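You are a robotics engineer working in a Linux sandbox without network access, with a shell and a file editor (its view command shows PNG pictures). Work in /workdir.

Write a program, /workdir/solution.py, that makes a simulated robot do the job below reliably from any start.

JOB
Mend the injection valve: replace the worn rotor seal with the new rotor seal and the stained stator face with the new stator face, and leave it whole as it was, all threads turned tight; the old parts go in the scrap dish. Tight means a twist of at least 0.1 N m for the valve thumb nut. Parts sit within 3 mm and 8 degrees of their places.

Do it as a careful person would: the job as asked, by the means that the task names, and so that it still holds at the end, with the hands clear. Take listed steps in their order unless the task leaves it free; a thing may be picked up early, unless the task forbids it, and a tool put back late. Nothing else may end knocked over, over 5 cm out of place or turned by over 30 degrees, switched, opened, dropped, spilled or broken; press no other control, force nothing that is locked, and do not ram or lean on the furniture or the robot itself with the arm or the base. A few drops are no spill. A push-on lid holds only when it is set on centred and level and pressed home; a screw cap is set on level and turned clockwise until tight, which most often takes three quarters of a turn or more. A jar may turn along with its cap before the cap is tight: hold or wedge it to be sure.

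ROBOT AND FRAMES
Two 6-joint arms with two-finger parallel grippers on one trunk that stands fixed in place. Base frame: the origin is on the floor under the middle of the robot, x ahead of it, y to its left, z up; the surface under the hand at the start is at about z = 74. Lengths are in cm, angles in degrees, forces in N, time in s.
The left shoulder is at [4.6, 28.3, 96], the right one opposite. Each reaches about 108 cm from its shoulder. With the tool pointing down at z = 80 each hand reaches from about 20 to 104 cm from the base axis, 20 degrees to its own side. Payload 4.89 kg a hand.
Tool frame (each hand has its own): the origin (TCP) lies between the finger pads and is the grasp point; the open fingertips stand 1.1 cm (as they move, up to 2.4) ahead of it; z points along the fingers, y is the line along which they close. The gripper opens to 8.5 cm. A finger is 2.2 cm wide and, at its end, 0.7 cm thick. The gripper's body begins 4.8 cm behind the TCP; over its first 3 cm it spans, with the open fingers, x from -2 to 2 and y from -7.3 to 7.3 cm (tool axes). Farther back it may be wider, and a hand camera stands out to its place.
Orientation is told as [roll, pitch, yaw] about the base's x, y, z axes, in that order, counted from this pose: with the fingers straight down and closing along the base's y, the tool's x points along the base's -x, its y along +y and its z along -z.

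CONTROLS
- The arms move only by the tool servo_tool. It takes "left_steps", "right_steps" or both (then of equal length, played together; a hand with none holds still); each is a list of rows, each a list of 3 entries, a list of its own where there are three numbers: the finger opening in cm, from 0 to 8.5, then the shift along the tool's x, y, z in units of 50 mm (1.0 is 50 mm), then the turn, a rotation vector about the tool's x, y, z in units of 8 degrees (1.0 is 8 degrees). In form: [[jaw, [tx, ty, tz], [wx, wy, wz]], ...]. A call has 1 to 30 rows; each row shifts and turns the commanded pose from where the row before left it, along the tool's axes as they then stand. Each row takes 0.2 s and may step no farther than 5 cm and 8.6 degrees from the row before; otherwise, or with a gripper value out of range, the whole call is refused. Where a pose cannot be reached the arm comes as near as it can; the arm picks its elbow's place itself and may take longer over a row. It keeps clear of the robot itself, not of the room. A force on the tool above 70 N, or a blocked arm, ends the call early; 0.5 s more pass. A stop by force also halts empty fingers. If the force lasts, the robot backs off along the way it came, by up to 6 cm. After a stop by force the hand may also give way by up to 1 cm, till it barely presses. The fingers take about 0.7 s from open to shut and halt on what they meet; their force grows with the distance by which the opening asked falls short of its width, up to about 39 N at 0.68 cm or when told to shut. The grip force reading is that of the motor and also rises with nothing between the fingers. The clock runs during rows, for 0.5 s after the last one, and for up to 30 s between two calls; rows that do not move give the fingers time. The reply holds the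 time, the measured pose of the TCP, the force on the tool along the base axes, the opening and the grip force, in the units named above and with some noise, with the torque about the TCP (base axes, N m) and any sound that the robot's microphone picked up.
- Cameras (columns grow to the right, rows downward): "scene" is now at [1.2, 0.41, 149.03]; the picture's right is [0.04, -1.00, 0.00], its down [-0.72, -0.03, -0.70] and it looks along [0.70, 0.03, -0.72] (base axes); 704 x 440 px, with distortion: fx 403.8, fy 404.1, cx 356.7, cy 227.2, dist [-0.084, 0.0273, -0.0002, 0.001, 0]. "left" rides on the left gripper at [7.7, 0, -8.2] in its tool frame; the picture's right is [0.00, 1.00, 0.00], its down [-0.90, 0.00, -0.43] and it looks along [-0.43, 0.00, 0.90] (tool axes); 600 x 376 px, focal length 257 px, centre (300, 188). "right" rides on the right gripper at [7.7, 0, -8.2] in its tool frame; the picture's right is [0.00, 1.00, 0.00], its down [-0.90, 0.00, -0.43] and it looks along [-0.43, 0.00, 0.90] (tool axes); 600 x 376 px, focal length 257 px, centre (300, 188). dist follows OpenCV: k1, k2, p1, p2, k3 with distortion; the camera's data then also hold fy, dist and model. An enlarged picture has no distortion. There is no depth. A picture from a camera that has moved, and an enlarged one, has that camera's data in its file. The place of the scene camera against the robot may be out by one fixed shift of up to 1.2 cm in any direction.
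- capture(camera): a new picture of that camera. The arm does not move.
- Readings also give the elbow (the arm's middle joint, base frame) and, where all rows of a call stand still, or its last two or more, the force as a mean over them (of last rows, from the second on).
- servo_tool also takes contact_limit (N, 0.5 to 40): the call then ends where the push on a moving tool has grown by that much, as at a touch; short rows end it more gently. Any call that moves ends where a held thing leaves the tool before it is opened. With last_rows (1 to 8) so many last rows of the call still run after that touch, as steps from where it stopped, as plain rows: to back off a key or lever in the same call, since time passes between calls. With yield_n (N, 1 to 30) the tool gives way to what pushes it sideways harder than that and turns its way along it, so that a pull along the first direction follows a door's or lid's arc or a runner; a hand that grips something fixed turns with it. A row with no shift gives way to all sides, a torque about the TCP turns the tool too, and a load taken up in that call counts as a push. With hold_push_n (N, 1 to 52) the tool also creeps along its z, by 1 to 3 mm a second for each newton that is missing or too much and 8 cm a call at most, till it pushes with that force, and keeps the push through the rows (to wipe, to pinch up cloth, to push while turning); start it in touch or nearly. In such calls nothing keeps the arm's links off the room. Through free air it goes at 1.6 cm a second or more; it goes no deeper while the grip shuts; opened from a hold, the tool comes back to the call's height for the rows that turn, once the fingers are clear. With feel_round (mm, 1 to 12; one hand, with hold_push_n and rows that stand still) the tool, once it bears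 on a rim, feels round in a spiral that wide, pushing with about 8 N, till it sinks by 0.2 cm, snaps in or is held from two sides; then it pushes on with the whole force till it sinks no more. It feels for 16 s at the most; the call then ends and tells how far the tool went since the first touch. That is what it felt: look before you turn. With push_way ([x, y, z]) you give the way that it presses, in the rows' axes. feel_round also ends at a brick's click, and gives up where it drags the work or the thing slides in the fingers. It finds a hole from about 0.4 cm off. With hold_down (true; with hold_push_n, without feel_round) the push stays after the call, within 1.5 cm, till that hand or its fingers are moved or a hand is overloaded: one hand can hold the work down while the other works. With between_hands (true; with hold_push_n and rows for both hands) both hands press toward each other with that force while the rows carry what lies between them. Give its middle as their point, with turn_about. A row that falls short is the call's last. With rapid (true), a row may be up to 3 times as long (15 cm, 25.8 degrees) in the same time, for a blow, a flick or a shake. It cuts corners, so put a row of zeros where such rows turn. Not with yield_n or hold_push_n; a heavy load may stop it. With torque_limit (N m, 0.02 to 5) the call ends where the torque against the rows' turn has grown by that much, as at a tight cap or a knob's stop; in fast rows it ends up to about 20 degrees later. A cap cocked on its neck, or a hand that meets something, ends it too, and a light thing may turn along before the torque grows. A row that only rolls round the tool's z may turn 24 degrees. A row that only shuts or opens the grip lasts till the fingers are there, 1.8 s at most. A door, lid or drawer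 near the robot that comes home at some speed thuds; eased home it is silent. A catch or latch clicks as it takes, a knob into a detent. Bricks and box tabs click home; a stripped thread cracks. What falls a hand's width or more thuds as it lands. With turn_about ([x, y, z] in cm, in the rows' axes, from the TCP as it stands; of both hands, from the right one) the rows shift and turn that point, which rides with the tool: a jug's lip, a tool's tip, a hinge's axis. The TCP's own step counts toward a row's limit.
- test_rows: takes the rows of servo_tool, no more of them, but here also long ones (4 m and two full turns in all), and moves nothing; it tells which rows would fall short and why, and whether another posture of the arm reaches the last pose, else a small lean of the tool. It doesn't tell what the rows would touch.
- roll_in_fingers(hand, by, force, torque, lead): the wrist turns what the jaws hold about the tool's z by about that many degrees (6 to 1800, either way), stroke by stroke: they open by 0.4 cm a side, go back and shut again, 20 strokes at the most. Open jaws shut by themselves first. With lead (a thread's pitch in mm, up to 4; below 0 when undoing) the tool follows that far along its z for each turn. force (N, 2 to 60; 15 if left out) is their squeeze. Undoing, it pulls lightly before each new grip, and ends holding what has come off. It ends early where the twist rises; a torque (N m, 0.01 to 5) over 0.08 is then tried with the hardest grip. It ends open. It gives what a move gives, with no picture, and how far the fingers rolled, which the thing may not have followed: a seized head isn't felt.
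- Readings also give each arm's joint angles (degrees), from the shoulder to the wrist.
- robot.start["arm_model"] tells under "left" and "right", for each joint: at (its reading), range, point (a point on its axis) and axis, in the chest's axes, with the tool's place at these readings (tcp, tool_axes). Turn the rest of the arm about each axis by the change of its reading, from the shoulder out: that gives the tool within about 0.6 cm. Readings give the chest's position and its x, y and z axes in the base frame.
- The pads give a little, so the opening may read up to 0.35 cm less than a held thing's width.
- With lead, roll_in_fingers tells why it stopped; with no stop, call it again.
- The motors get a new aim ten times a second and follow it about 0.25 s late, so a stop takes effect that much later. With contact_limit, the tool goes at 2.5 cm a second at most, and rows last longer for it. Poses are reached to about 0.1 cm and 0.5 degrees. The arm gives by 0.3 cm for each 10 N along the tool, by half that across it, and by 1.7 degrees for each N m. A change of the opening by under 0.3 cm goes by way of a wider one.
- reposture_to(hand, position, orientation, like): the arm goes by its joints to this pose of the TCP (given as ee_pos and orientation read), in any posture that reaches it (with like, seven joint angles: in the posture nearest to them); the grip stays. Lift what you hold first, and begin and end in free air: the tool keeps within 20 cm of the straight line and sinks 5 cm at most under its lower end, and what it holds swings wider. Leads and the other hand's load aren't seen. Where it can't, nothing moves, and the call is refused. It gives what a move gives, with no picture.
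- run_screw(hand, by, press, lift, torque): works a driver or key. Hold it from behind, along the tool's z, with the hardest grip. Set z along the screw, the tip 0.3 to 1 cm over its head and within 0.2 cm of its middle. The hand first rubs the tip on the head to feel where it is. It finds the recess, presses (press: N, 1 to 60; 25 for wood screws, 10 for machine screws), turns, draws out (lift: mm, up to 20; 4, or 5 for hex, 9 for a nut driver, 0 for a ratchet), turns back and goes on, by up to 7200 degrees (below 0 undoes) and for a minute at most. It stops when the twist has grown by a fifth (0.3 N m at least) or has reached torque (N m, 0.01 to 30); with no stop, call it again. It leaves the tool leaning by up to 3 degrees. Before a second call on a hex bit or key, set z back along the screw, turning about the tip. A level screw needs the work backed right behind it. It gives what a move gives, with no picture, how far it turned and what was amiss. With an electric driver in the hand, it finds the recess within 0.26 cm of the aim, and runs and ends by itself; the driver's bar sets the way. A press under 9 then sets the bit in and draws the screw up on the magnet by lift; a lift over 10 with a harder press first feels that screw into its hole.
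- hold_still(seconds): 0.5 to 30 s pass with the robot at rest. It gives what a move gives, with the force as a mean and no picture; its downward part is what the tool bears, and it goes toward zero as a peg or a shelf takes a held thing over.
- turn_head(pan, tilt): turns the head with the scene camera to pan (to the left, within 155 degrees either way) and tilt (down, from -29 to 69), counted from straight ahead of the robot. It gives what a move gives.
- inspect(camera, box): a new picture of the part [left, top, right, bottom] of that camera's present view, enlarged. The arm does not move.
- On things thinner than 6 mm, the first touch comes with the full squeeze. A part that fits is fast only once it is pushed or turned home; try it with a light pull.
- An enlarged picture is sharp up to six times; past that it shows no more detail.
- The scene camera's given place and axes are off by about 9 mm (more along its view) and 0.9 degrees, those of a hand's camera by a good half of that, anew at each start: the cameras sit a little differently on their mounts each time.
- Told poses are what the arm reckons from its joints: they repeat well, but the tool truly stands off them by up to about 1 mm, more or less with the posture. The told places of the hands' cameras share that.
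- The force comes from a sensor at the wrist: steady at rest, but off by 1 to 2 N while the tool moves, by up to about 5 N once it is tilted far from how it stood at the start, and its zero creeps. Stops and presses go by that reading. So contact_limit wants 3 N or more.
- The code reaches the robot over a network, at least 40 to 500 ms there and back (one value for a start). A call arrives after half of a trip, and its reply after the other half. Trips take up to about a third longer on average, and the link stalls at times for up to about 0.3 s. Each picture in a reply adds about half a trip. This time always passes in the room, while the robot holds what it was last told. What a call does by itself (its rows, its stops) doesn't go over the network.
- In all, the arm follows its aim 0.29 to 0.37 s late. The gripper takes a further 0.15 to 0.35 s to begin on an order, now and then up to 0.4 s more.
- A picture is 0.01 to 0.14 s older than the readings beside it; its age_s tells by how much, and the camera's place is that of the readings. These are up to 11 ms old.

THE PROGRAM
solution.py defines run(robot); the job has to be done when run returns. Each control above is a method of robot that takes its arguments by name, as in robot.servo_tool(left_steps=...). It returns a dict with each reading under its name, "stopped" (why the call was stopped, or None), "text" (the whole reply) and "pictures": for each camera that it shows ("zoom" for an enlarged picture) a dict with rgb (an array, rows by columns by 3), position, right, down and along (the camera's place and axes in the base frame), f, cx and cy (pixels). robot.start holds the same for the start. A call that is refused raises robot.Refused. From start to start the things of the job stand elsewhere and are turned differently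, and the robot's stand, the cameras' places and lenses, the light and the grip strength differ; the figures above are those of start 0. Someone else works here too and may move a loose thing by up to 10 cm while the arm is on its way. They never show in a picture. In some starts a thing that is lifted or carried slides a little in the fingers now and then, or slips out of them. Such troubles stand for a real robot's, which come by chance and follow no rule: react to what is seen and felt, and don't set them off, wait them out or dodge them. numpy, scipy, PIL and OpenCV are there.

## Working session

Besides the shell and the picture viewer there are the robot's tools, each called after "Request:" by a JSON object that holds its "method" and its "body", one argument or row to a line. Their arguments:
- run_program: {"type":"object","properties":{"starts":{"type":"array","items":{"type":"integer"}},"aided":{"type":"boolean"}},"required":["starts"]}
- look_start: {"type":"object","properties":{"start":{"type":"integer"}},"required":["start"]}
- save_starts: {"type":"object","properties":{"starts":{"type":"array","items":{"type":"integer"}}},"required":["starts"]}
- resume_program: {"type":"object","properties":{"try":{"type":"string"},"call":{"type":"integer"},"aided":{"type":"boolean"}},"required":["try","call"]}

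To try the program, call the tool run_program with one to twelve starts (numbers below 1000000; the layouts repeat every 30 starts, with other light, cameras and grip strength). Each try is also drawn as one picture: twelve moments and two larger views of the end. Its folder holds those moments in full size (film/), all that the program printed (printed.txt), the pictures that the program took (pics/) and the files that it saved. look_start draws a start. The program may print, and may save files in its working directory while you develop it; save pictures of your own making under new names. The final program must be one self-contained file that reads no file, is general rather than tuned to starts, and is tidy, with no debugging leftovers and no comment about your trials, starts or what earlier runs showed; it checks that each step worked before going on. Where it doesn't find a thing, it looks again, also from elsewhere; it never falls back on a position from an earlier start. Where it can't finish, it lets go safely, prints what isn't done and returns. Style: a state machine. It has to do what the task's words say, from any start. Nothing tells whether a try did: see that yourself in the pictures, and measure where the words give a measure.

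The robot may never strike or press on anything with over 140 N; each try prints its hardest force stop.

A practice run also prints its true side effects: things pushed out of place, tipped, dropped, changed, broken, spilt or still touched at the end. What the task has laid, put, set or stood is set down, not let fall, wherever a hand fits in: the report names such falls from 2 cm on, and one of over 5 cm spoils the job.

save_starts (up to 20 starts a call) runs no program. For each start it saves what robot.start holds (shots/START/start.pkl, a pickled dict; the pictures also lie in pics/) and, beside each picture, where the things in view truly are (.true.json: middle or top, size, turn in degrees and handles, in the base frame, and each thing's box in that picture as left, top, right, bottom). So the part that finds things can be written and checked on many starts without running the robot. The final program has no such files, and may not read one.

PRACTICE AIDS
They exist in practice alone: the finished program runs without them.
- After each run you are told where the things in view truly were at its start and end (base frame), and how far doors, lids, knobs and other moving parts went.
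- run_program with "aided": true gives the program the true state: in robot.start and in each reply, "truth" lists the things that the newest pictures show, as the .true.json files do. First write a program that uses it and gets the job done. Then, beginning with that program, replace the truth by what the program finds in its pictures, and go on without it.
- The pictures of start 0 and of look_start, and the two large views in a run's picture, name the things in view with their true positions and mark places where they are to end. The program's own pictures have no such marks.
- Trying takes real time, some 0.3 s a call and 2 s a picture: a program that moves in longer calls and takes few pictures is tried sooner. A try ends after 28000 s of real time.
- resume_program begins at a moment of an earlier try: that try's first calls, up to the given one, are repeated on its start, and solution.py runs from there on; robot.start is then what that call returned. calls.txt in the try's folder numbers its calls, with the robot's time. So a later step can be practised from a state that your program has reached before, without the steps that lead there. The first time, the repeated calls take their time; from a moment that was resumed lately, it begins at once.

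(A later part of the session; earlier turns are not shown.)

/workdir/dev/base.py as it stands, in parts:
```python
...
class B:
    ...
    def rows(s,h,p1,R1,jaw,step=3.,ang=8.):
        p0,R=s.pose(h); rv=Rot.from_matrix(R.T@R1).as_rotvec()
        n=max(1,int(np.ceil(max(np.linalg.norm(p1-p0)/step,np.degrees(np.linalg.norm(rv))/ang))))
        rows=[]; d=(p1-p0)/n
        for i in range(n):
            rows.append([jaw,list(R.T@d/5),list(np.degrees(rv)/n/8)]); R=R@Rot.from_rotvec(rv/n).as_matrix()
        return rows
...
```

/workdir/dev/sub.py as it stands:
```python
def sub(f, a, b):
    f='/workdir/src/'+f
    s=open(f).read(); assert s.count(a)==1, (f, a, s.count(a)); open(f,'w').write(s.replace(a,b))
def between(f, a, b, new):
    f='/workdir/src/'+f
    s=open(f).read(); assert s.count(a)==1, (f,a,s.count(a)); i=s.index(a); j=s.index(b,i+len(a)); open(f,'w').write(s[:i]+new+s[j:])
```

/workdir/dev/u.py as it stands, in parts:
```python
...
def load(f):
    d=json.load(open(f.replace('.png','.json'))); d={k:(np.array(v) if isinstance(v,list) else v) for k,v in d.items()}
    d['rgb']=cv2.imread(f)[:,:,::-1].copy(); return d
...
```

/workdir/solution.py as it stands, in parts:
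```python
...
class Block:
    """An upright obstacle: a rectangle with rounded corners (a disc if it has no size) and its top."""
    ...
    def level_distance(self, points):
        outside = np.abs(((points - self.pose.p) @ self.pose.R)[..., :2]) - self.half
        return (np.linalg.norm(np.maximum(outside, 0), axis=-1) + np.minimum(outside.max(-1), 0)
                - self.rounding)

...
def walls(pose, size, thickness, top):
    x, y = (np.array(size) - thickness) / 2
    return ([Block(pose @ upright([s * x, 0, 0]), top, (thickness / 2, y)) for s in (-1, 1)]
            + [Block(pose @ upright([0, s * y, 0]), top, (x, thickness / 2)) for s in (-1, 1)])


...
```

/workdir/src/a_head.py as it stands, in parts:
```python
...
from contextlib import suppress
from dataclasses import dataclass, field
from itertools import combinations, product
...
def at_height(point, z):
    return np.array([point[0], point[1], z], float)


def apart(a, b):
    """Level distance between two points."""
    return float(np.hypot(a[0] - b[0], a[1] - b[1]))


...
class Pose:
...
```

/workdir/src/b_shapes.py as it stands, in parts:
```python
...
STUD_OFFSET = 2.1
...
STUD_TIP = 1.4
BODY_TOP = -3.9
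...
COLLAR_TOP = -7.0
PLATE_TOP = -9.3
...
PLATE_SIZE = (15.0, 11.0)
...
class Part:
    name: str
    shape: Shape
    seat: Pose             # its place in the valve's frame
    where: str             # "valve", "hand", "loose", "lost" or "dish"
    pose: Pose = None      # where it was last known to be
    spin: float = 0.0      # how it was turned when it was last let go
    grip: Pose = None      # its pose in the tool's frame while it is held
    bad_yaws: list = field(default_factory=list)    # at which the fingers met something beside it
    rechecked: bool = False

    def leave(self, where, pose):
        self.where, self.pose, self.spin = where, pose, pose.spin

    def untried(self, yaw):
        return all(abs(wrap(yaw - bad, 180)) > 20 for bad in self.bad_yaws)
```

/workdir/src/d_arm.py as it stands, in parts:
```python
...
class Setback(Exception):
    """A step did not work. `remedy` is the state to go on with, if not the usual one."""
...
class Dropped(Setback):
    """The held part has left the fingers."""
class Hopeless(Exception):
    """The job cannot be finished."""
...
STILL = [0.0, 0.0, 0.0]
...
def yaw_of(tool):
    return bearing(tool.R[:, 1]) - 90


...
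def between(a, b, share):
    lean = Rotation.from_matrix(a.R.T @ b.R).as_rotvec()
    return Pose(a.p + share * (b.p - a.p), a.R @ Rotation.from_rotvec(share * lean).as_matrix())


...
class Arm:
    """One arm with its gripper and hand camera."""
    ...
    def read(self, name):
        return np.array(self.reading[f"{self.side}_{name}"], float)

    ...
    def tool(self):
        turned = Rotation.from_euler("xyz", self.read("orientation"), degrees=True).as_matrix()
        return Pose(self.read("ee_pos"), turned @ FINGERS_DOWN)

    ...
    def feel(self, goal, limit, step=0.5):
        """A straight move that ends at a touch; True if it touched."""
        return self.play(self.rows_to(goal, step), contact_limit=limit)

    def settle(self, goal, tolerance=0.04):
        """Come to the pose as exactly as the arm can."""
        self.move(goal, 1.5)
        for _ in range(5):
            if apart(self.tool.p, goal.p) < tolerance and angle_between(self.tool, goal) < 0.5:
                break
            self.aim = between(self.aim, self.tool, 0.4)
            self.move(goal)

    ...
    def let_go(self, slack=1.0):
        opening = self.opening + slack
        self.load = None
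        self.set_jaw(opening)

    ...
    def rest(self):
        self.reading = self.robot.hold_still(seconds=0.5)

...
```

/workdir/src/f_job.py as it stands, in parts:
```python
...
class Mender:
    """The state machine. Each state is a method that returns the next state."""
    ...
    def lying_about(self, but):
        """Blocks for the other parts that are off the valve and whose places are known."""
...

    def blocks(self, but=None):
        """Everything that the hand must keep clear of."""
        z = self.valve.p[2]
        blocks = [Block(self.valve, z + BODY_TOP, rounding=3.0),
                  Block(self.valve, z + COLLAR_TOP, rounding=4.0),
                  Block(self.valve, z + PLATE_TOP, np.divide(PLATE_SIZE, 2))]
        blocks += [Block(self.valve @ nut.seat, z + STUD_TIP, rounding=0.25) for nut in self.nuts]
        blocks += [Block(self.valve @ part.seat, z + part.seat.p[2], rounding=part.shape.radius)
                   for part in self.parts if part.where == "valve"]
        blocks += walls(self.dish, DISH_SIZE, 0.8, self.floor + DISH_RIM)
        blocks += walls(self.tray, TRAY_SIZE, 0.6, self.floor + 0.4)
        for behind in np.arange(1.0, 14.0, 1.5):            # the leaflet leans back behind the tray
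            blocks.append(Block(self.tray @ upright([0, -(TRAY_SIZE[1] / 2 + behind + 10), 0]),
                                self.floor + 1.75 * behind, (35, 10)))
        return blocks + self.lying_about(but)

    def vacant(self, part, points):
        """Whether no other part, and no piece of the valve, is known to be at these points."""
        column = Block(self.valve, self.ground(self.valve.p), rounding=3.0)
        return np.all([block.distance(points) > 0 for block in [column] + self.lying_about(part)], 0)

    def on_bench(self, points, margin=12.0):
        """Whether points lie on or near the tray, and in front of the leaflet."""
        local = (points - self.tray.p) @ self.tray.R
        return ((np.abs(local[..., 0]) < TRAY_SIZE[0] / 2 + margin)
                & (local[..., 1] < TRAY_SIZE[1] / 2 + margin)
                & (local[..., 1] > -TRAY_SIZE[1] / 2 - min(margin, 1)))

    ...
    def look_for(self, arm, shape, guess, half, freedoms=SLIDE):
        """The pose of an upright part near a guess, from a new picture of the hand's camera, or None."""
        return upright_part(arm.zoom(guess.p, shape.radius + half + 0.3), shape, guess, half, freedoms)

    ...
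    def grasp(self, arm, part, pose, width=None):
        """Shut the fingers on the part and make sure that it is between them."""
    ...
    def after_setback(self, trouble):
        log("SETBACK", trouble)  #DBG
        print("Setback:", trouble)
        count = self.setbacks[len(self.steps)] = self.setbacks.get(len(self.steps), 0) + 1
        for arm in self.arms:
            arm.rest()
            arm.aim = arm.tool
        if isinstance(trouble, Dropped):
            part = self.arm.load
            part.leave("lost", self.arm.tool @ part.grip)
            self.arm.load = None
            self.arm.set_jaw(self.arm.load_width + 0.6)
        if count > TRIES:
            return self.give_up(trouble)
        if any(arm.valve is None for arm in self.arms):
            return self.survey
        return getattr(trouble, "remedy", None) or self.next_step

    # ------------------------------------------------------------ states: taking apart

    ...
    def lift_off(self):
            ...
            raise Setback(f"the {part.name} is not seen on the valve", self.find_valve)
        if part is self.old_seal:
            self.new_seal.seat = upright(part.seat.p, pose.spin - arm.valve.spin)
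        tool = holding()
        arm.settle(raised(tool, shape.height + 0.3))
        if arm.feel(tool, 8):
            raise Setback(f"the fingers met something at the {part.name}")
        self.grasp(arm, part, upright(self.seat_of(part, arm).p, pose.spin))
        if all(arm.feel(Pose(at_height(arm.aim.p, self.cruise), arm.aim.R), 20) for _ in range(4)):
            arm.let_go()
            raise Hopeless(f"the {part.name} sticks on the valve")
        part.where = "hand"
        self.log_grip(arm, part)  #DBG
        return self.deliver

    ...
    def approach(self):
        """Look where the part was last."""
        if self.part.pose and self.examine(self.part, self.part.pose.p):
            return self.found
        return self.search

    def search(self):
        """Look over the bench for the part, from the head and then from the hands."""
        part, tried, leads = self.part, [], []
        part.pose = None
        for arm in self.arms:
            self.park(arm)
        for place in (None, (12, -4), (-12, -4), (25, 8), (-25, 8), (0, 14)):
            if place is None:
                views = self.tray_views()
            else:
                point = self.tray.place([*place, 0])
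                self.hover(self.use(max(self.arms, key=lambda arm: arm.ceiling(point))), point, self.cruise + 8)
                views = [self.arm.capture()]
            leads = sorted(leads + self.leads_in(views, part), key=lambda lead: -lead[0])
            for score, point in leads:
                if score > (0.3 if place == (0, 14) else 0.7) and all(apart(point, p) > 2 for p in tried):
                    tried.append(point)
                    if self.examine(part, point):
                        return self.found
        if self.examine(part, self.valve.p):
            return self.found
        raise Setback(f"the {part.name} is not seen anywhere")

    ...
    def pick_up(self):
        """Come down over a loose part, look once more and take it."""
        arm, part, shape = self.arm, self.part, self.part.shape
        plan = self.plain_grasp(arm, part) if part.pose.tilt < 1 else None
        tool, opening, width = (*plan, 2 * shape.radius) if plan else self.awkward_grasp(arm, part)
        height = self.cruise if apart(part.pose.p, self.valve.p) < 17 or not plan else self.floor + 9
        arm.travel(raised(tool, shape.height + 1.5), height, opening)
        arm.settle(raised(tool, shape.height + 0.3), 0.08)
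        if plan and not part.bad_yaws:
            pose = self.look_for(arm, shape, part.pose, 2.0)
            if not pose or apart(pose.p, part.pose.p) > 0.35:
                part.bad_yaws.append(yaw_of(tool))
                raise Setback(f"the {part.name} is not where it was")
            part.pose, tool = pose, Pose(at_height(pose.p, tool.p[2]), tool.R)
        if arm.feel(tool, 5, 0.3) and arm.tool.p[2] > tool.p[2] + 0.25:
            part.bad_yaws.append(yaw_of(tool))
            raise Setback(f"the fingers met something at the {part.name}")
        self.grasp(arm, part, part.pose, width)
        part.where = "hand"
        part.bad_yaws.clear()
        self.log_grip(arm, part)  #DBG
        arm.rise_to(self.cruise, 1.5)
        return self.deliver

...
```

View /tmp/m.png

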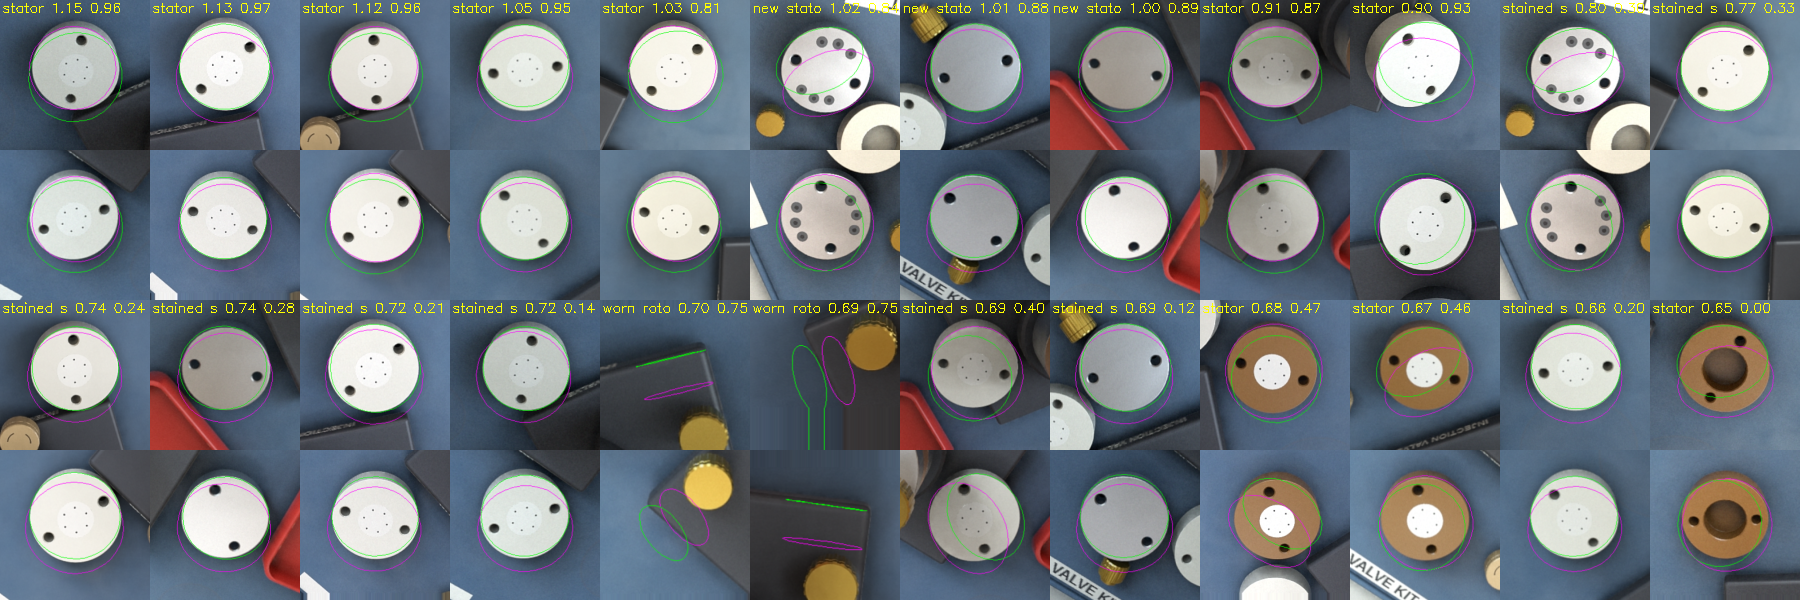

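```bash
cd /workdir; cat > /tmp/e.py <<'E'
exec(open('/workdir/dev/sub.py').read())
between('f_job.py','    def blocks(self, but=None):','        blocks += walls(self.dish','''    def valve_blocks(self):
        z = self.valve.p[2]
        return ([Block(self.valve, z + BODY_TOP, rounding=3.0),
                 Block(self.valve, z + COLLAR_TOP, rounding=4.0),
                 Block(self.valve, z + PLATE_TOP, np.divide(PLATE_SIZE, 2))]
                + [Block(self.valve @ part.seat, z + part.seat.p[2], rounding=part.shape.radius)
                   for part in self.parts if part.where == "valve"])

    def blocks(self, but=None):
        """Everything that the hand must keep clear of."""
        blocks = self.valve_blocks()
        blocks += [Block(self.valve @ nut.seat, self.valve.p[2] + STUD_TIP, rounding=0.25) for nut in self.nuts]
''')
between('f_job.py','    def vacant(self, part, points):','    def on_bench','''    def vacant(self, part, waists):
        """Whether the part could have its waist at these points, with all else where it is known to be."""
        margin, others = part.shape.waist - 0.25, self.lying_about(part)
        if part.shape.on_studs:     # the rim of another disc, or of the body, is not to be taken for its foot
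            others = [replace(other, top=np.inf) if other.rounding > STUD_OFFSET else other for other in others]
            others.append(Block(self.valve, self.valve.p[2] + STUD_TIP - 0.3, rounding=0.7))
        return np.all([(block.level_distance(waists) > margin) | (waists[..., 2] > block.top + margin)
                       for block in self.valve_blocks() + others], 0)

''')
sub('a_head.py','dataclass, field','dataclass, field, replace')
sub('d_arm.py','''    def settle(self, goal''','''    def draw_up(self, height, limit, step):
        """Lift the load straight up to a height; if it sticks or is far too heavy, let go of it."""
        if all(self.feel(Pose(at_height(self.aim.p, height), self.aim.R), limit, step) for _ in range(4)):
            name = self.load.name
            self.let_go()
            raise Setback(f"the {name} does not come up")

    def settle(self, goal''')
sub('f_job.py','''        if all(arm.feel(Pose(at_height(arm.aim.p, self.cruise), arm.aim.R), 20) for _ in range(4)):
            arm.let_go()
            raise Hopeless(f"the {part.name} sticks on the valve")
        part.where = "hand"
''','''        part.leave("lost", arm.tool @ part.grip)
        arm.draw_up(self.cruise, 14, 0.5)
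        part.where = "hand"
''')
sub('f_job.py','''        if arm.feel(tool, 5, 0.3) and arm.tool.p[2] > tool.p[2] + 0.25:
            part.bad_yaws.append(yaw_of(tool))
            raise Setback(f"the fingers met something at the {part.name}")
        self.grasp(arm, part, part.pose, width)
''','''        part.bad_yaws.append(yaw_of(tool))
        if arm.feel(tool, 5, 0.3) and arm.tool.p[2] > tool.p[2] + 0.25:
            raise Setback(f"the fingers met something at the {part.name}")
        self.grasp(arm, part, part.pose, width)
        arm.draw_up(arm.aim.p[2] + 1.2, 8, 0.2)
''')
sub('f_job.py','''        if plan and not part.bad_yaws:
            pose = self.look_for(arm, shape, part.pose, 2.0)
            if not pose or apart(pose.p, part.pose.p) > 0.35:
                part.bad_yaws.append(yaw_of(tool))
                raise Setback(f"the {part.name} is not where it was")
            part.pose, tool = pose, Pose(at_height(pose.p, tool.p[2]), tool.R)
        part.bad_yaws.append(yaw_of(tool))
''','''        part.bad_yaws.append(yaw_of(tool))      # until it has come up
        if plan and len(part.bad_yaws) == 1:
            pose = self.look_for(arm, shape, part.pose, 2.0)
            if not pose or apart(pose.p, part.pose.p) > 0.35:
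                raise Setback(f"the {part.name} is not where it was")
            part.pose, tool = pose, Pose(at_height(pose.p, tool.p[2]), tool.R)
''')
sub('f_job.py','''            return self.survey
        return getattr(trouble, "remedy", None) or self.next_step''','''            return self.survey
        if isinstance(trouble, Dropped):
            return self.search
        return getattr(trouble, "remedy", None) or self.next_step''')
sub('f_job.py','''            return self.found
        return self.search

''','''            return self.found
        self.part.pose = None
        return self.search

''')
sub('f_job.py','''        part, tried, leads = self.part, [], []
        part.pose = None
''','''        part, tried = self.part, []
        leads = [(0.9, part.pose.p)] if part.pose else []       # where it left the fingers
''')
sub('b_shapes.py','at which the fingers met something beside it','at which a try to take it came to nothing')
E
python /tmp/e.py; grep -h "leads new stator face" runs/02*/log.txt runs/018*/log.txt runs/017*/log.txt | cut -c1-100 | sed 's/np.float64//g; s/array//g' | awk '{print $5}' | tr -d '[(,' | sort -n | head -5 | tr '\n' ' '; grep -h "leads new rotor seal" runs/02*/log.txt runs/018*/log.txt runs/017*/log.txt | cut -c1-100 | sed 's/np.float64//g; s/array//g' | awk '{print $5}' | tr -d '[(,' | sort -n | head -5 | tr '\n' ' '
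cat > dev/p_inject.py <<'E'

_rng = {}
_plain_play = Arm.play
def _play(self, rows, **limits):
    part = self.load
    if "rng" not in _rng:
        _rng["rng"] = np.random.default_rng(int(abs(self.robot.start["left_ee_pos"][0]) * 1000) + SEED)
    rng = _rng["rng"]
    key = (part and part.name, _rng["m"].goal)
    moving = [k for k, r in enumerate(rows) if np.linalg.norm(r[1]) > 0.05]
    if part and _rng.get("carry") and key not in _rng and moving and not _rng["m"].state_name in ("screw_on", "stand_up"):
        hits = [k for k in moving if rng.random() < HAZARD]
        if hits:
            _rng[key] = True
            k = hits[0]
            opened = [[self.load_width + 1.5, r[1], r[2]] for r in rows[k:k + 3]] + [[self.load_width + 1.5, STILL, STILL]] * 2
            self.load = None
            _plain_play(self, rows[:k] + opened, **limits)
            self.rest(); self.load = part
            self.aim = self.tool
            log("INJECT", part.name, _rng["m"].state_name, np.round(self.tool.p - at_height(_rng["m"].valve.p, 0), 1))
            raise Dropped(f"the {part.name} was dropped on purpose")
    return _plain_play(self, rows, **limits)
Arm.play = _play
_plain_draw = Arm.draw_up
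def _draw(self, height, limit, step):
    _rng["carry"] = step > 0.3
    _plain_draw(self, height, limit, step)
    _rng["carry"] = True
Arm.draw_up = _draw
_plain_rise = Arm.rise_to
def _rise(self, *a):
    if self.load: _rng["carry"] = True
    _plain_rise(self, *a)
Arm.rise_to = _rise
_plain_grasp = Mender.grasp
def _grasp(self, *a):
    _rng["carry"] = False
    _plain_grasp(self, *a)
Mender.grasp = _grasp
_plain_log = log
def log(*a):
    if a[0] == "STATE": _rng["m"].state_name = a[1]
    _plain_log(*a)
def run(robot):
    m = _rng["m"] = Mender(robot)
    m.run()
SEED, HAZARD = 1, 1 / 35
E
./build.sh; cat dev/p_inject.py >> solution.py; python -c "import solution"
```

```text
0.85 0.89 0.93 0.95 1.76 ] ] ] ] 0.31 1945 solution.py
```

Request:
{"method": "run_program", "body": {
  "starts": [30,31,32,33,34,35,36,37,38,39],
  "aided": true
}}

```text
start 30: the program ran to its end; ended at 5778 s after 3310 calls; force stops 0; side effects: none; picture: runs/022_start30/film.png
truly, at the start (base frame, cm): new rotor seal middle [70.3, 14.9, 75.2], turned -44.0 degrees; new stator face middle [61.9, 6.8, 75.6], turned 148.0 degrees; valve stator middle [76.5, 0.0, 84.5], turned -90.0 degrees; valve thumb nut middle [76.5, 2.1, 86.4], turned -90.0 degrees; valve thumb nut middle [76.5, -2.1, 86.4], turned -90.0 degrees; stained stator face middle [76.5, 0.0, 82.6], turned -90.0 degrees; scrap dish top [81.0, -19.5, 75.0], turned -90.0 degrees; valve body middle [76.5, 0.0, 80.7], turned -90.0 degrees; scrap dish middle [81.0, -19.5, 75.8], turned -90.0 degrees; valve kit tray middle [73.5, 0.0, 74.5], turned -90.0 degrees
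truly, at the end (base frame, cm): new rotor seal middle [70.3, 14.9, 75.2], turned -44.0 degrees; new stator face middle [61.9, 6.8, 75.6], turned 148.0 degrees; valve stator middle [76.5, 0.0, 84.5], turned -90.0 degrees; valve thumb nut middle [66.7, 0.0, 75.5], turned 151.0 degrees; valve thumb nut middle [66.6, -5.0, 75.5], turned 142.0 degrees; stained stator face middle [76.5, 0.0, 82.6], turned -90.0 degrees; scrap dish top [81.0, -19.5, 75.0], turned -90.0 degrees
Setback: the first thumb nut was dropped on purpose
Setback: the stator was dropped on purpose
Setback: the stator is not seen anywhere
Setback: the stator is not seen anywhere
Setback: the stator is not seen anywhere
Setback: the stator is not seen anywhere
Setback: the stator is not seen anywhere
Setback: the stator is not seen anywhere
Setback: the stator is not seen anywhere
Setback: the stator is not seen anywhere
Setback: the stator is not seen anywhere
Setback: the stator is not seen anywhere
Stopping: the stator is not seen anywhere
Not done: the stator is not taken off.
Not done: the stained stator face is not put in the scrap dish.
Not done: the worn rotor seal is not put in the scrap dish.
Not done: the new rotor seal is not fitted.
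Not done: the new stator face is not fitted.
Not done: the stator is not fitted.
Not done: the first thumb nut is not fitted.
Not done: the second thumb nut is not fitted.

start 31: the program ran to its end; ended at 6688 s after 4218 calls; force stops 0; side effects: none; picture: runs/022_start31/film.png
truly, at the start (base frame, cm): new rotor seal middle [73.0, 19.1, 75.2], turned -35.0 degrees; new stator face middle [64.0, 28.5, 75.6], turned -43.0 degrees; valve stator middle [71.5, 5.0, 84.5], turned -90.0 degrees; valve thumb nut middle [71.5, 7.1, 86.4], turned -90.0 degrees; valve thumb nut middle [71.5, 2.9, 86.4], turned -90.0 degrees; stained stator face middle [71.5, 5.0, 82.6], turned -90.0 degrees; scrap dish top [76.0, -14.5, 75.0], turned -90.0 degrees; scrap dish middle [76.0, -14.5, 75.8], turned -90.0 degrees; valve body middle [71.5, 5.0, 80.7], turned -90.0 degrees
truly, at the end (base frame, cm): new rotor seal middle [73.0, 19.1, 75.2], turned -35.0 degrees; new stator face middle [64.0, 28.5, 75.6], turned -43.0 degrees; valve stator middle [71.5, 5.0, 84.5], turned -90.0 degrees; valve thumb nut middle [61.4, 4.5, 75.5], turned 144.0 degrees; valve thumb nut middle [61.9, -1.0, 75.5], turned 122.0 degrees; stained stator face middle [71.5, 5.0, 82.6], turned -90.0 degrees; scrap dish top [76.0, -14.5, 75.0], turned -90.0 degrees
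Setback: the second thumb nut was dropped on purpose
Setback: the stator was dropped on purpose
Setback: the stator is not seen anywhere
Setback: the stator is not seen anywhere
Setback: the stator is not seen anywhere
Setback: the stator is not seen anywhere
Setback: the stator is not seen anywhere
Setback: the stator is not seen anywhere
Setback: the stator is not seen anywhere
Setback: the stator is not seen anywhere
Setback: the stator is not seen anywhere
Setback: the stator is not seen anywhere
Stopping: the stator is not seen anywhere
Not done: the stator is not taken off.
Not done: the stained stator face is not put in the scrap dish.
Not done: the worn rotor seal is not put in the scrap dish.
Not done: the new rotor seal is not fitted.
Not done: the new stator face is not fitted.
Not done: the stator is not fitted.
Not done: the first thumb nut is not fitted.
Not done: the second thumb nut is not fitted.

start 32: the program ran to its end; ended at 10117 s after 6689 calls; force stops 0; side effects: none; picture: runs/022_start32/film.png
truly, at the start (base frame, cm): new rotor seal middle [52.3, 28.0, 75.2], turned -103.0 degrees; new stator face middle [63.1, 17.9, 75.6], turned -102.0 degrees; valve stator middle [66.5, 5.0, 84.5], turned -90.0 degrees; valve thumb nut middle [66.5, 7.1, 86.4], turned -90.0 degrees; valve thumb nut middle [66.5, 2.9, 86.4], turned -90.0 degrees; stained stator face middle [66.5, 5.0, 82.6], turned -90.0 degrees; scrap dish top [71.0, -14.5, 75.0], turned -90.0 degrees; scrap dish middle [71.0, -14.5, 75.8], turned -90.0 degrees; valve body middle [66.5, 5.0, 80.7], turned -90.0 degrees; valve kit tray middle [63.5, 5.0, 74.5], turned -90.0 degrees
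truly, at the end (base frame, cm): new stator face middle [70.2, 4.2, 82.6], turned 119.0 degrees; valve stator middle [70.2, 4.2, 84.5], turned -60.0 degrees; valve thumb nut middle [56.4, 5.0, 75.5], turned 146.0 degrees; valve thumb nut middle [56.5, 0.0, 75.5], turned -87.0 degrees; worn rotor seal middle [71.1, -10.5, 75.6], turned -84.0 degrees; stained stator face middle [71.0, -15.9, 76.0], turned -127.0 degrees; scrap dish top [71.0, -14.5, 75.0], turned -90.0 degrees
Setback: the second thumb nut was dropped on purpose
Setback: the second thumb nut slipped out
Setback: the second thumb nut is not where it was
Setback: the stator was dropped on purpose
Setback: the stator is not seen anywhere
Setback: the stator is not seen anywhere
Setback: the stator is not seen anywhere
Setback: the stator is not seen anywhere
Setback: the stator is not seen anywhere
Setback: the stator is not seen anywhere
Setback: the stained stator face is not seen on the valve
Setback: the new rotor seal was dropped on purpose
Setback: the new stator face was dropped on purpose
Setback: the stator was dropped on purpose
Setback: the stator is not seen anywhere
Setback: the stator is not seen anywhere
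Setback: the stator is not seen anywhere
Setback: the stator is not seen anywhere
Setback: the stator is not seen anywhere
Setback: the stator is not seen anywhere
Setback: the stator is not seen anywhere
Setback: the stator is not seen anywhere
Setback: the stator is not seen anywhere
Setback: the stator is not seen anywhere
Stopping: the stator is not seen anywhere
Not done: the stator is not fitted.
Not done: the first thumb nut is not fitted.
Not done: the second thumb nut is not fitted.

start 33: the program ran to its end; ended at 1150 s after 740 calls; force stops 0; side effects: none; picture: runs/022_start33/film.png
truly, at the start (base frame, cm): new rotor seal middle [50.2, -2.3, 75.2], turned -66.0 degrees; new stator face middle [59.9, 15.5, 75.6], turned 151.0 degrees; valve stator middle [66.5, -10.0, 84.5], turned -90.0 degrees; valve thumb nut middle [66.5, -7.9, 86.4], turned -90.0 degrees; valve thumb nut middle [66.5, -12.1, 86.4], turned -90.0 degrees; stained stator face middle [66.5, -10.0, 82.6], turned -90.0 degrees; scrap dish top [71.0, -29.5, 75.0], turned -90.0 degrees; scrap dish middle [71.0, -29.5, 75.8], turned -90.0 degrees; valve body middle [66.5, -10.0, 80.7], turned -90.0 degrees; valve kit tray middle [63.5, -10.0, 74.5], turned -90.0 degrees
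truly, at the end (base frame, cm): new stator face middle [66.5, -10.0, 82.6], turned 90.0 degrees; valve stator middle [66.2, 3.9, 75.5], turned -82.0 degrees; valve thumb nut middle [56.9, -10.3, 75.5], turned 125.0 degrees; valve thumb nut middle [56.8, -15.2, 75.5], turned 137.0 degrees; worn rotor seal middle [71.1, -25.5, 75.6], turned -97.0 degrees; stained stator face middle [71.1, -31.0, 76.0], turned -53.0 degrees; scrap dish top [71.0, -29.5, 75.0], turned -90.0 degrees; scrap dish middle [71.0, -29.5, 75.8], turned -90.0 degrees
Setback: the second thumb nut was dropped on purpose
Setback: the new rotor seal was dropped on purpose
Setback: the new stator face was dropped on purpose
Setback: the fingers shut to 0.0 cm on the new stator face
Setback: the fingers shut to 0.0 cm on the new stator face
Setback: the fingers shut to 0.0 cm on the new stator face
Setback: the fingers shut to 0.0 cm on the new stator face
Setback: the fingers shut to 0.0 cm on the new stator face
Setback: the fingers shut to 0.0 cm on the new stator face
Setback: the fingers shut to 0.0 cm on the new stator face
Setback: the fingers shut to 0.0 cm on the new stator face
Setback: the fingers shut to 0.0 cm on the new stator face
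Setback: the fingers shut to 0.0 cm on the new stator face
Stopping: the fingers shut to 0.0 cm on the new stator face
Not done: the new stator face is not fitted.
Not done: the stator is not fitted.
Not done: the first thumb nut is not fitted.
Not done: the second thumb nut is not fitted.

start 34: the program ran to its end; ended at 4979 s after 2440 calls; force stops 0; side effects: none; picture: runs/022_start34/film.png
truly, at the start (base frame, cm): new rotor seal middle [73.4, 26.9, 75.2], turned 45.0 degrees; new stator face middle [72.1, 34.3, 75.6], turned -163.0 degrees; valve stator middle [81.5, 5.0, 84.5], turned -90.0 degrees; valve thumb nut middle [81.5, 7.1, 86.4], turned -90.0 degrees; valve thumb nut middle [81.5, 2.9, 86.4], turned -90.0 degrees; stained stator face middle [81.5, 5.0, 82.6], turned -90.0 degrees; scrap dish top [86.0, -14.5, 75.0], turned -90.0 degrees
truly, at the end (base frame, cm): new rotor seal middle [73.4, 26.9, 75.2], turned 45.0 degrees; new stator face middle [81.0, 19.2, 75.6], turned 30.0 degrees; valve stator middle [81.5, 5.0, 84.5], turned -90.0 degrees; valve thumb nut middle [71.5, 5.2, 75.5], turned 71.0 degrees; valve thumb nut middle [71.4, 0.3, 75.5], turned 151.0 degrees; stained stator face middle [81.5, 5.0, 82.6], turned -90.0 degrees; scrap dish top [86.0, -14.5, 75.0], turned -90.0 degrees
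Setback: the first thumb nut was dropped on purpose
Setback: the stator was dropped on purpose
Setback: the stator slipped out
Setback: the stator slipped out
Setback: the stator slipped out
Setback: the stator slipped out
Setback: the stator slipped out
Setback: the stator slipped out
Setback: the stator slipped out
Setback: the stator slipped out
Setback: the stator slipped out
Setback: the stator slipped out
Stopping: the stator slipped out
Not done: the stator is not taken off.
Not done: the stained stator face is not put in the scrap dish.
Not done: the worn rotor seal is not put in the scrap dish.
Not done: the new rotor seal is not fitted.
Not done: the new stator face is not fitted.
Not done: the stator is not fitted.
Not done: the first thumb nut is not fitted.
Not done: the second thumb nut is not fitted.

start 35: the program ran to its end; ended at 7005 s after 5082 calls; force stops 0; side effects: none; picture: runs/022_start35/film.png
truly, at the start (base frame, cm): new rotor seal middle [55.9, 13.3, 75.2], turned 80.0 degrees; new stator face middle [71.8, 23.5, 75.6], turned 138.0 degrees; valve stator middle [71.5, 10.0, 84.5], turned -90.0 degrees; valve thumb nut middle [71.5, 12.1, 86.4], turned -90.0 degrees; valve thumb nut middle [71.5, 7.9, 86.4], turned -90.0 degrees; stained stator face middle [71.5, 10.0, 82.6], turned -90.0 degrees; scrap dish top [76.0, -9.5, 75.0], turned -90.0 degrees; scrap dish middle [76.0, -9.5, 75.8], turned -90.0 degrees; valve body middle [71.5, 10.0, 80.7], turned -90.0 degrees; valve kit tray middle [68.5, 10.0, 74.5], turned -90.0 degrees
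truly, at the end (base frame, cm): new stator face middle [71.5, 10.0, 82.6], turned 89.0 degrees; valve stator middle [61.2, -2.1, 75.5], turned -101.0 degrees; valve thumb nut middle [60.7, 9.9, 75.5], turned 154.0 degrees; valve thumb nut middle [60.7, 5.0, 75.5], turned 144.0 degrees; worn rotor seal middle [76.0, -5.5, 75.6], turned -82.0 degrees; stained stator face middle [76.0, -11.0, 76.0], turned -132.0 degrees; scrap dish top [76.0, -9.5, 75.0], turned -90.0 degrees
Setback: the stator was dropped on purpose
Setback: the stator is not where it was
Setback: the worn rotor seal was dropped on purpose
Setback: the new rotor seal was dropped on purpose
Setback: the new stator face was dropped on purpose
Setback: the new stator face is not seen anywhere
Setback: the new stator face is not seen anywhere
Setback: the new stator face is not seen anywhere
Setback: the new stator face is not seen anywhere
Setback: the new stator face is not seen anywhere
Setback: the new stator face is not seen anywhere
Setback: the new stator face is not seen anywhere
Setback: the new stator face is not seen anywhere
Setback: the new stator face is not seen anywhere
Setback: the new stator face is not seen anywhere
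Stopping: the new stator face is not seen anywhere
Not done: the new stator face is not fitted.
Not done: the stator is not fitted.
Not done: the first thumb nut is not fitted.
Not done: the second thumb nut is not fitted.

start 36: the program ran to its end; ended at 5700 s after 3766 calls; force stops 0; side effects: none; picture: runs/022_start36/film.png
truly, at the start (base frame, cm): new rotor seal middle [70.4, 25.5, 75.2], turned 71.0 degrees; new stator face middle [63.2, 31.6, 75.6], turned -138.0 degrees; valve stator middle [71.5, 5.0, 84.5], turned -90.0 degrees; valve thumb nut middle [71.5, 7.1, 86.4], turned -90.0 degrees; valve thumb nut middle [71.5, 2.9, 86.4], turned -90.0 degrees; stained stator face middle [71.5, 5.0, 82.6], turned -90.0 degrees; scrap dish top [76.0, -14.5, 75.0], turned -90.0 degrees; scrap dish middle [76.0, -14.5, 75.8], turned -90.0 degrees; valve body middle [71.5, 5.0, 80.7], turned -90.0 degrees; valve kit tray middle [68.5, 5.0, 74.5], turned -90.0 degrees
truly, at the end (base frame, cm): new rotor seal middle [70.4, 25.5, 75.2], turned 71.0 degrees; new stator face middle [63.2, 31.6, 75.6], turned -138.0 degrees; valve stator middle [71.5, 5.0, 84.5], turned -90.0 degrees; valve thumb nut middle [61.8, 5.0, 75.5], turned 151.0 degrees; valve thumb nut middle [61.8, 0.1, 75.5], turned 40.0 degrees; stained stator face middle [71.5, 5.0, 82.6], turned -90.0 degrees; scrap dish top [76.0, -14.5, 75.0], turned -90.0 degrees
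Setback: the second thumb nut was dropped on purpose
Setback: the stator was dropped on purpose
Setback: the fingers have no room round the stator
Setback: the stator is not seen anywhere
Setback: the stator is not seen anywhere
Setback: the stator is not seen anywhere
Setback: the stator is not seen anywhere
Setback: the stator is not seen anywhere
Setback: the stator is not seen anywhere
Setback: the stator is not seen anywhere
Setback: the stator is not seen anywhere
Setback: the stator is not seen anywhere
Stopping: the stator is not seen anywhere
Not done: the stator is not taken off.
Not done: the stained stator face is not put in the scrap dish.
Not done: the worn rotor seal is not put in the scrap dish.
Not done: the new rotor seal is not fitted.
Not done: the new stator face is not fitted.
Not done: the stator is not fitted.
Not done: the first thumb nut is not fitted.
Not done: the second thumb nut is not fitted.

start 37: the program ran to its end; ended at 387 s after 273 calls; force stops 0; side effects: none; picture: runs/022_start37/film.png
truly, at the start (base frame, cm): new rotor seal middle [61.2, -10.9, 75.2], turned -173.0 degrees; new stator face middle [72.0, 5.4, 75.6], turned -12.0 degrees; valve stator middle [71.5, -10.0, 84.5], turned -90.0 degrees; valve thumb nut middle [71.5, -7.9, 86.4], turned -90.0 degrees; valve thumb nut middle [71.5, -12.1, 86.4], turned -90.0 degrees; stained stator face middle [71.5, -10.0, 82.6], turned -90.0 degrees; scrap dish top [76.0, -29.5, 75.0], turned -90.0 degrees; scrap dish middle [76.0, -29.5, 75.8], turned -90.0 degrees; valve body middle [71.5, -10.0, 80.7], turned -90.0 degrees; valve kit tray middle [68.5, -10.0, 74.5], turned -90.0 degrees
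truly, at the end (base frame, cm): new rotor seal middle [60.9, -11.3, 75.2], turned -174.0 degrees; new stator face middle [72.0, 5.4, 75.6], turned -12.0 degrees; valve stator middle [71.5, -10.0, 84.5], turned -90.0 degrees; valve thumb nut middle [64.7, -12.5, 75.6], turned -51.0 degrees; valve thumb nut middle [71.5, -12.1, 86.4], turned -90.0 degrees; stained stator face middle [71.5, -10.0, 82.6], turned -90.0 degrees; scrap dish top [76.0, -29.5, 75.0], turned -90.0 degrees
Setback: the first thumb nut slipped out
Setback: the fingers have no room round the first thumb nut
Setback: the fingers have no room round the first thumb nut
Setback: the fingers have no room round the first thumb nut
Setback: the fingers have no room round the first thumb nut
Setback: the fingers have no room round the first thumb nut
Setback: the fingers have no room round the first thumb nut
Setback: the fingers have no room round the first thumb nut
Setback: the fingers have no room round the first thumb nut
Setback: the fingers have no room round the first thumb nut
Setback: the fingers have no room round the first thumb nut
Stopping: the fingers have no room round the first thumb nut
Not done: the first thumb nut is not taken off.
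Not done: the second thumb nut is not taken off.
Not done: the stator is not taken off.
Not done: the stained stator face is not put in the scrap dish.
Not done: the worn rotor seal is not put in the scrap dish.
Not done: the new rotor seal is not fitted.
Not done: the new stator face is not fitted.
Not done: the stator is not fitted.
Not done: the first thumb nut is not fitted.
Not done: the second thumb nut is not fitted.

start 38: the program ran to its end; ended at 820 s after 539 calls; force stops 0; side effects: iv face old was dropped, not set down; picture: runs/022_start38/film.png
truly, at the start (base frame, cm): new rotor seal middle [75.8, -5.5, 75.2], turned 4.0 degrees; new stator face middle [57.9, 19.7, 75.6], turned 57.0 degrees; valve stator middle [66.5, -5.0, 84.5], turned -90.0 degrees; valve thumb nut middle [66.5, -2.9, 86.4], turned -90.0 degrees; valve thumb nut middle [66.5, -7.1, 86.4], turned -90.0 degrees; stained stator face middle [66.5, -5.0, 82.6], turned -90.0 degrees; scrap dish top [71.0, -24.5, 75.0], turned -90.0 degrees; scrap dish middle [71.0, -24.5, 75.8], turned -90.0 degrees; valve body middle [66.5, -5.0, 80.7], turned -90.0 degrees; valve kit tray middle [63.5, -5.0, 74.5], turned -90.0 degrees
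truly, at the end (base frame, cm): new rotor seal middle [80.6, -2.1, 75.4], turned -98.0 degrees; new stator face middle [57.9, 19.7, 75.6], turned 57.0 degrees; valve stator middle [66.5, 9.8, 75.5], turned -82.0 degrees; valve thumb nut middle [56.4, -5.1, 75.5], turned 119.0 degrees; valve thumb nut middle [56.3, -10.6, 75.5], turned 153.0 degrees; worn rotor seal middle [71.0, -20.5, 75.6], turned -90.0 degrees; stained stator face middle [70.7, -25.5, 76.0], turned -111.0 degrees; scrap dish top [71.0, -24.5, 75.0], turned -90.0 degrees
Setback: the stained stator face was dropped on purpose
Setback: the worn rotor seal was dropped on purpose
Setback: the new rotor seal was dropped on purpose
Setback: the fingers have no room round the new rotor seal
Setback: the fingers have no room round the new rotor seal
Setback: the fingers have no room round the new rotor seal
Setback: the fingers have no room round the new rotor seal
Setback: the fingers have no room round the new rotor seal
Setback: the fingers have no room round the new rotor seal
Setback: the fingers have no room round the new rotor seal
Setback: the fingers have no room round the new rotor seal
Setback: the fingers have no room round the new rotor seal
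Setback: the fingers have no room round the new rotor seal
Stopping: the fingers have no room round the new rotor seal
Not done: the new rotor seal is not fitted.
Not done: the new stator face is not fitted.
Not done: the stator is not fitted.
Not done: the first thumb nut is not fitted.
Not done: the second thumb nut is not fitted.

start 39: the program ran to its end; ended at 1239 s after 755 calls; force stops 0; side effects: iv face old was dropped, not set down; picture: runs/022_start39/film.png
truly, at the start (base frame, cm): new rotor seal middle [51.1, 16.1, 75.2], turned -152.0 degrees; new stator face middle [61.1, 12.0, 75.6], turned 66.0 degrees; valve stator middle [66.5, -10.0, 84.5], turned -90.0 degrees; valve thumb nut middle [66.5, -7.9, 86.4], turned -90.0 degrees; valve thumb nut middle [66.5, -12.1, 86.4], turned -90.0 degrees; stained stator face middle [66.5, -10.0, 82.6], turned -90.0 degrees; scrap dish top [71.0, -29.5, 75.0], turned -90.0 degrees; valve body middle [66.5, -10.0, 80.7], turned -90.0 degrees; valve kit tray middle [63.5, -10.0, 74.5], turned -90.0 degrees; scrap dish middle [71.0, -29.5, 75.8], turned -90.0 degrees
truly, at the end (base frame, cm): new rotor seal middle [66.5, -10.0, 82.2], turned -89.0 degrees; new stator face middle [66.5, -10.0, 82.6], turned 90.0 degrees; valve stator middle [66.5, -9.9, 84.5], turned -90.0 degrees; valve thumb nut middle [66.5, -7.9, 86.4], turned 109.0 degrees; valve thumb nut middle [66.5, -12.1, 86.4], turned 129.0 degrees; worn rotor seal middle [71.1, -33.3, 75.6], turned 115.0 degrees; stained stator face middle [72.9, -25.0, 76.0], turned -105.0 degrees; scrap dish top [71.0, -29.3, 75.0], turned -90.0 degrees; scrap dish middle [71.0, -29.3, 75.8], turned -90.0 degrees
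Setback: the first thumb nut was dropped on purpose
Setback: the first thumb nut slipped out
Setback: the second thumb nut was dropped on purpose
Setback: the stained stator face was dropped on purpose
Setback: the worn rotor seal was dropped on purpose
Setback: the new stator face was dropped on purpose
Setback: the new stator face has slid in the fingers
Setback: the stator is not where it was
The valve is mended.
```

```bash
cd /workdir; grep -h INJECT runs/022_*/log.txt | cut -c1-90 | column -c 200; show(){ awk -v n=$2 '/^INJECT/{c++} c>=n' runs/022_start$1/log.txt | grep -v -E "^    \." | sed 's/np.float64//g; s/array//g' | head -$3 | cut -c1-170; }; show 30 2 40
```

```text
INJECT stator lift_off [-0.   0.  90.8]
SETBACK the stator was dropped on purpose
STATE search stator left
  leads stator [(0.78, ([89.9, 21.8])), (0.69, ([66.5, 36.7])), (0.66, ([81.2, 36.8])), (0.65, ([60.2, 36.7])), (0.71, ([72.,  5.])), (0.64, ([52.5,  7.5])), (0.63, ([ 52
  look [ 7.646e+01 -2.000e-02  8.547e+01] off [ 0.06 -0.    0.  ] spin -89.9 tilt 0.0 share 1.00 marks 0.40 like 0.65
  bore 0.00
  look [ 7.646e+01 -1.000e-02  8.547e+01] off [0.06 0.   0.  ] spin -89.9 tilt 0.0 share 1.00 marks 0.41 like 0.80
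  bore 0.00
  look [ 7.647e+01 -2.000e-02  8.547e+01] off [ 0.06 -0.    0.  ] spin -89.9 tilt 0.0 share 0.99 marks 0.41 like 0.85
  bore 0.00
  lie [77.78  0.33 84.28] [-0.59 -0.11  0.8 ] rating 0.56
  look [91.9  22.   75.87] off [1.95 0.15 0.  ] spin 23.4 tilt 0.0 share 0.08 marks 0.01 like 0.82
  look [91.46 22.6  75.87] off [1.51 0.76 0.  ] spin 73.2 tilt 0.0 share 0.06 marks 0.02 like 0.82
  look [91.46 24.19 75.87] off [1.52 2.34 0.  ] spin 70.6 tilt 0.0 share 0.06 marks 0.02 like 0.82
  look [92.77 22.23 75.87] off [2.82 0.38 0.  ] spin 15.3 tilt 0.0 share 0.11 marks 0.04 like 0.80
  look [92.72 22.94 75.87] off [2.78 1.09 0.  ] spin 67.4 tilt 0.0 share 0.08 marks 0.01 like 0.81
  look [92.72 23.83 75.87] off [2.78 1.98 0.  ] spin -74.0 tilt 0.0 share 0.06 marks 0.01 like 0.81
  look [92.52 21.41 75.87] off [ 2.57 -0.44  0.  ] spin 82.4 tilt 0.0 share 0.10 marks 0.01 like 0.75
  look [92.69 22.65 75.87] off [2.74 0.81 0.  ] spin 49.6 tilt 0.0 share 0.07 marks 0.01 like 0.80
  look [93.22 21.87 75.87] off [3.27 0.02 0.  ] spin 17.6 tilt 0.0 share 0.00 marks 0.02 like 0.75
  lie [89.94 23.22 78.85] [ 0.98 -0.   -0.19] rating 0.57
  look [72.21  5.21 78.07] off [0.23 0.26 0.  ] spin 69.4 tilt 0.0 share 0.18 marks 0.15 like 0.26
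  look [75.06  1.39 78.07] off [ 3.09 -3.57  0.  ] spin 53.3 tilt 0.0 share 0.25 marks 0.06 like 0.09
  look [73.4   4.9  78.07] off [ 1.42 -0.05  0.  ] spin 41.8 tilt 0.0 share 0.19 marks 0.10 like 0.25
  look [75.8   1.24 78.07] off [ 3.83 -3.72  0.  ] spin 37.3 tilt 0.0 share 0.13 marks 0.03 like 0.24
  look [74.4   6.21 78.07] off [2.42 1.26 0.  ] spin 0.1 tilt 0.0 share 0.09 marks 0.01 like 0.25
  look [73.86  5.42 78.07] off [1.88 0.46 0.  ] spin 46.6 tilt 0.0 share 0.07 marks 0.03 like 0.26
  look [73.72  4.17 78.07] off [ 1.74 -0.79  0.  ] spin 20.3 tilt 0.0 share 0.18 marks 0.07 like 0.52
  look [74.09  3.18 78.07] off [ 2.11 -1.77  0.  ] spin 23.2 tilt 0.0 share 0.14 marks 0.07 like 0.55
  look [67.97  1.69 78.07] off [-4.   -3.26  0.  ] spin 40.4 tilt 0.0 share 0.08 marks 0.06 like 0.09
  lie [75.    6.33 79.32] [-0.01 -1.   -0.07] rating 0.22
  leads stator [(0.6, ([90.4, 22.6])), (0.59, ([82.4, 36.5])), (0.58, ([72.5, 36.6])), (0.53, ([90.5, -4. ]))]
  leads stator [(0.96, ([90.5,  2. ])), (0.77, ([90.5, -5. ])), (0.75, ([72.7,  4.4])), (0.75, ([90.4, 17.7]))]
  look [92.29 16.59 75.87] off [ 1.9  -1.06  0.  ] spin -87.3 tilt 0.0 share 0.23 marks 0.11 like 0.35
  look [92.87 15.28 75.87] off [ 2.49 -2.37  0.  ] spin 86.3 tilt 0.0 share 0.24 marks 0.02 like 0.30
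  look [93.06 16.75 75.87] off [ 2.67 -0.9   0.  ] spin 84.4 tilt 0.0 share 0.21 marks 0.02 like 0.33
  look [92.74 13.98 75.87] off [ 2.35 -3.67  0.  ] spin -1.6 tilt 0.0 share 0.24 marks 0.18 like 0.44
  look [92.53 15.54 75.87] off [ 2.14 -2.11  0.  ] spin -4.4 tilt 0.0 share 0.23 marks 0.13 like 0.46
  look [92.84 17.25 75.87] off [ 2.45 -0.4   0.  ] spin 32.9 tilt 0.0 share 0.15 marks 0.09 like 0.54
  look [94.38 15.03 75.87] off [ 3.99 -2.62  0.  ] spin 81.1 tilt 0.0 share 0.30 marks 0.06 like 0.29bash: column: command not found
```

```bash
cd /workdir; awk '/slipped out/{c++} c>=1' runs/022_start37/log.txt | grep -v -E "^    \." | sed 's/np.float64//g; s/array//g' | head -30 | cut -c1-170;  awk -v n=3 '/^INJECT/{c++} c>=n' runs/022_start38/log.txt | grep -v -E "^    \.|look" | sed 's/np.float64//g; s/array//g' | head -22 | cut -c1-170; ls runs/022_start37/pics | grep png | tail -3;  ls runs/022_start38/pics | grep png | tail -3
```

```text
SETBACK the first thumb nut slipped out
STATE search first thumb nut right
      TRUE new rotor seal [60.9, -11.3, 75.2] -174.0 0
      TRUE valve thumb nut [64.7, -12.5, 75.6] -51.0 86
  leads first thumb nut [(1.48, ([ 64.8, -12.2])), (0.33, ([ 59.8, -11.5])), (1.49, ([ 64.8, -12.2])), (0.26, ([ 59.8, -11.5]))]
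  look [ 64.42 -12.66  76.45] off [-0.43 -0.42  0.  ] spin 0.0 tilt 0.0 share 0.71 marks 0.00 like 0.92
  bore -0.11
  look [ 64.7  -12.49  76.45] off [-0.15 -0.25  0.  ] spin 0.0 tilt 0.0 share 0.74 marks 0.00 like 0.95
  bore -0.03
  look [ 64.85 -12.68  76.45] off [-0.   -0.45  0.  ] spin 0.0 tilt 0.0 share 0.74 marks 0.00 like 0.96
  bore -0.00
  lie [ 64.95 -12.42  75.65] [0.8  0.6  0.05] rating 1.14
STATE found first thumb nut right
STATE pick_up first thumb nut right
SETBACK the fingers have no room round the first thumb nut
STATE next_step first thumb nut right
STATE approach first thumb nut right
  look [ 64.55 -12.75  76.45] off [-0.96 -0.75  0.  ] spin 0.0 tilt 0.0 share 0.58 marks 0.00 like 0.91
  bore -0.12
  look [ 64.74 -12.49  76.45] off [-0.77 -0.49  0.  ] spin 0.0 tilt 0.0 share 0.71 marks 0.00 like 0.95
  bore -0.06
  look [ 64.88 -12.69  76.45] off [-0.63 -0.69  0.  ] spin -0.0 tilt 0.0 share 0.76 marks 0.00 like 0.96
  bore -0.01
  lie [ 64.96 -12.42  75.6 ] [0.81 0.59 0.04] rating 1.10
STATE found first thumb nut right
STATE pick_up first thumb nut right
SETBACK the fingers have no room round the first thumb nut
STATE next_step first thumb nut right
STATE approach first thumb nut right
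  look [ 65.16 -12.4   76.45] off [-0.37 -0.4   0.  ] spin 0.0 tilt 0.0 share 0.53 marks 0.00 like 0.81
INJECT new rotor seal fit [ 5.7 -0.4 90.8]
SETBACK the new rotor seal was dropped on purpose
STATE search new rotor seal right
      TRUE new rotor seal [80.6, -2.1, 75.4] -98.0 90
  leads new rotor seal [(0.34, ([80.2, -1.6])), (0.63, ([80.2, -1.6]))]
  lie [73.23 -6.07 82.78] [-0.98  0.    0.21] rating 0.20
  leads new rotor seal [(0.9, ([80.2, -1.9])), (0.46, ([ 71.1, -28.9]))]
  lie [80.59 -2.13 75.25] [-0.99  0.14 -0.04] rating 1.01
STATE found new rotor seal right
STATE pick_up new rotor seal right
SETBACK the fingers have no room round the new rotor seal
STATE next_step new rotor seal right
STATE approach new rotor seal right
  lie [80.62 -2.12 75.26] [ 0.99 -0.14  0.  ] rating 0.97
STATE found new rotor seal right
STATE pick_up new rotor seal right
SETBACK the fingers have no room round the new rotor seal
STATE next_step new rotor seal right
STATE approach new rotor seal right
  lie [80.57 -2.11 75.23] [-0.99  0.15 -0.02] rating 1.02
STATE found new rotor seal right
STATE pick_up new rotor seal right
300_zoom.png
304_zoom.png
308_zoom.png
580_zoom.png
584_zoom.png
588_zoom.png
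```

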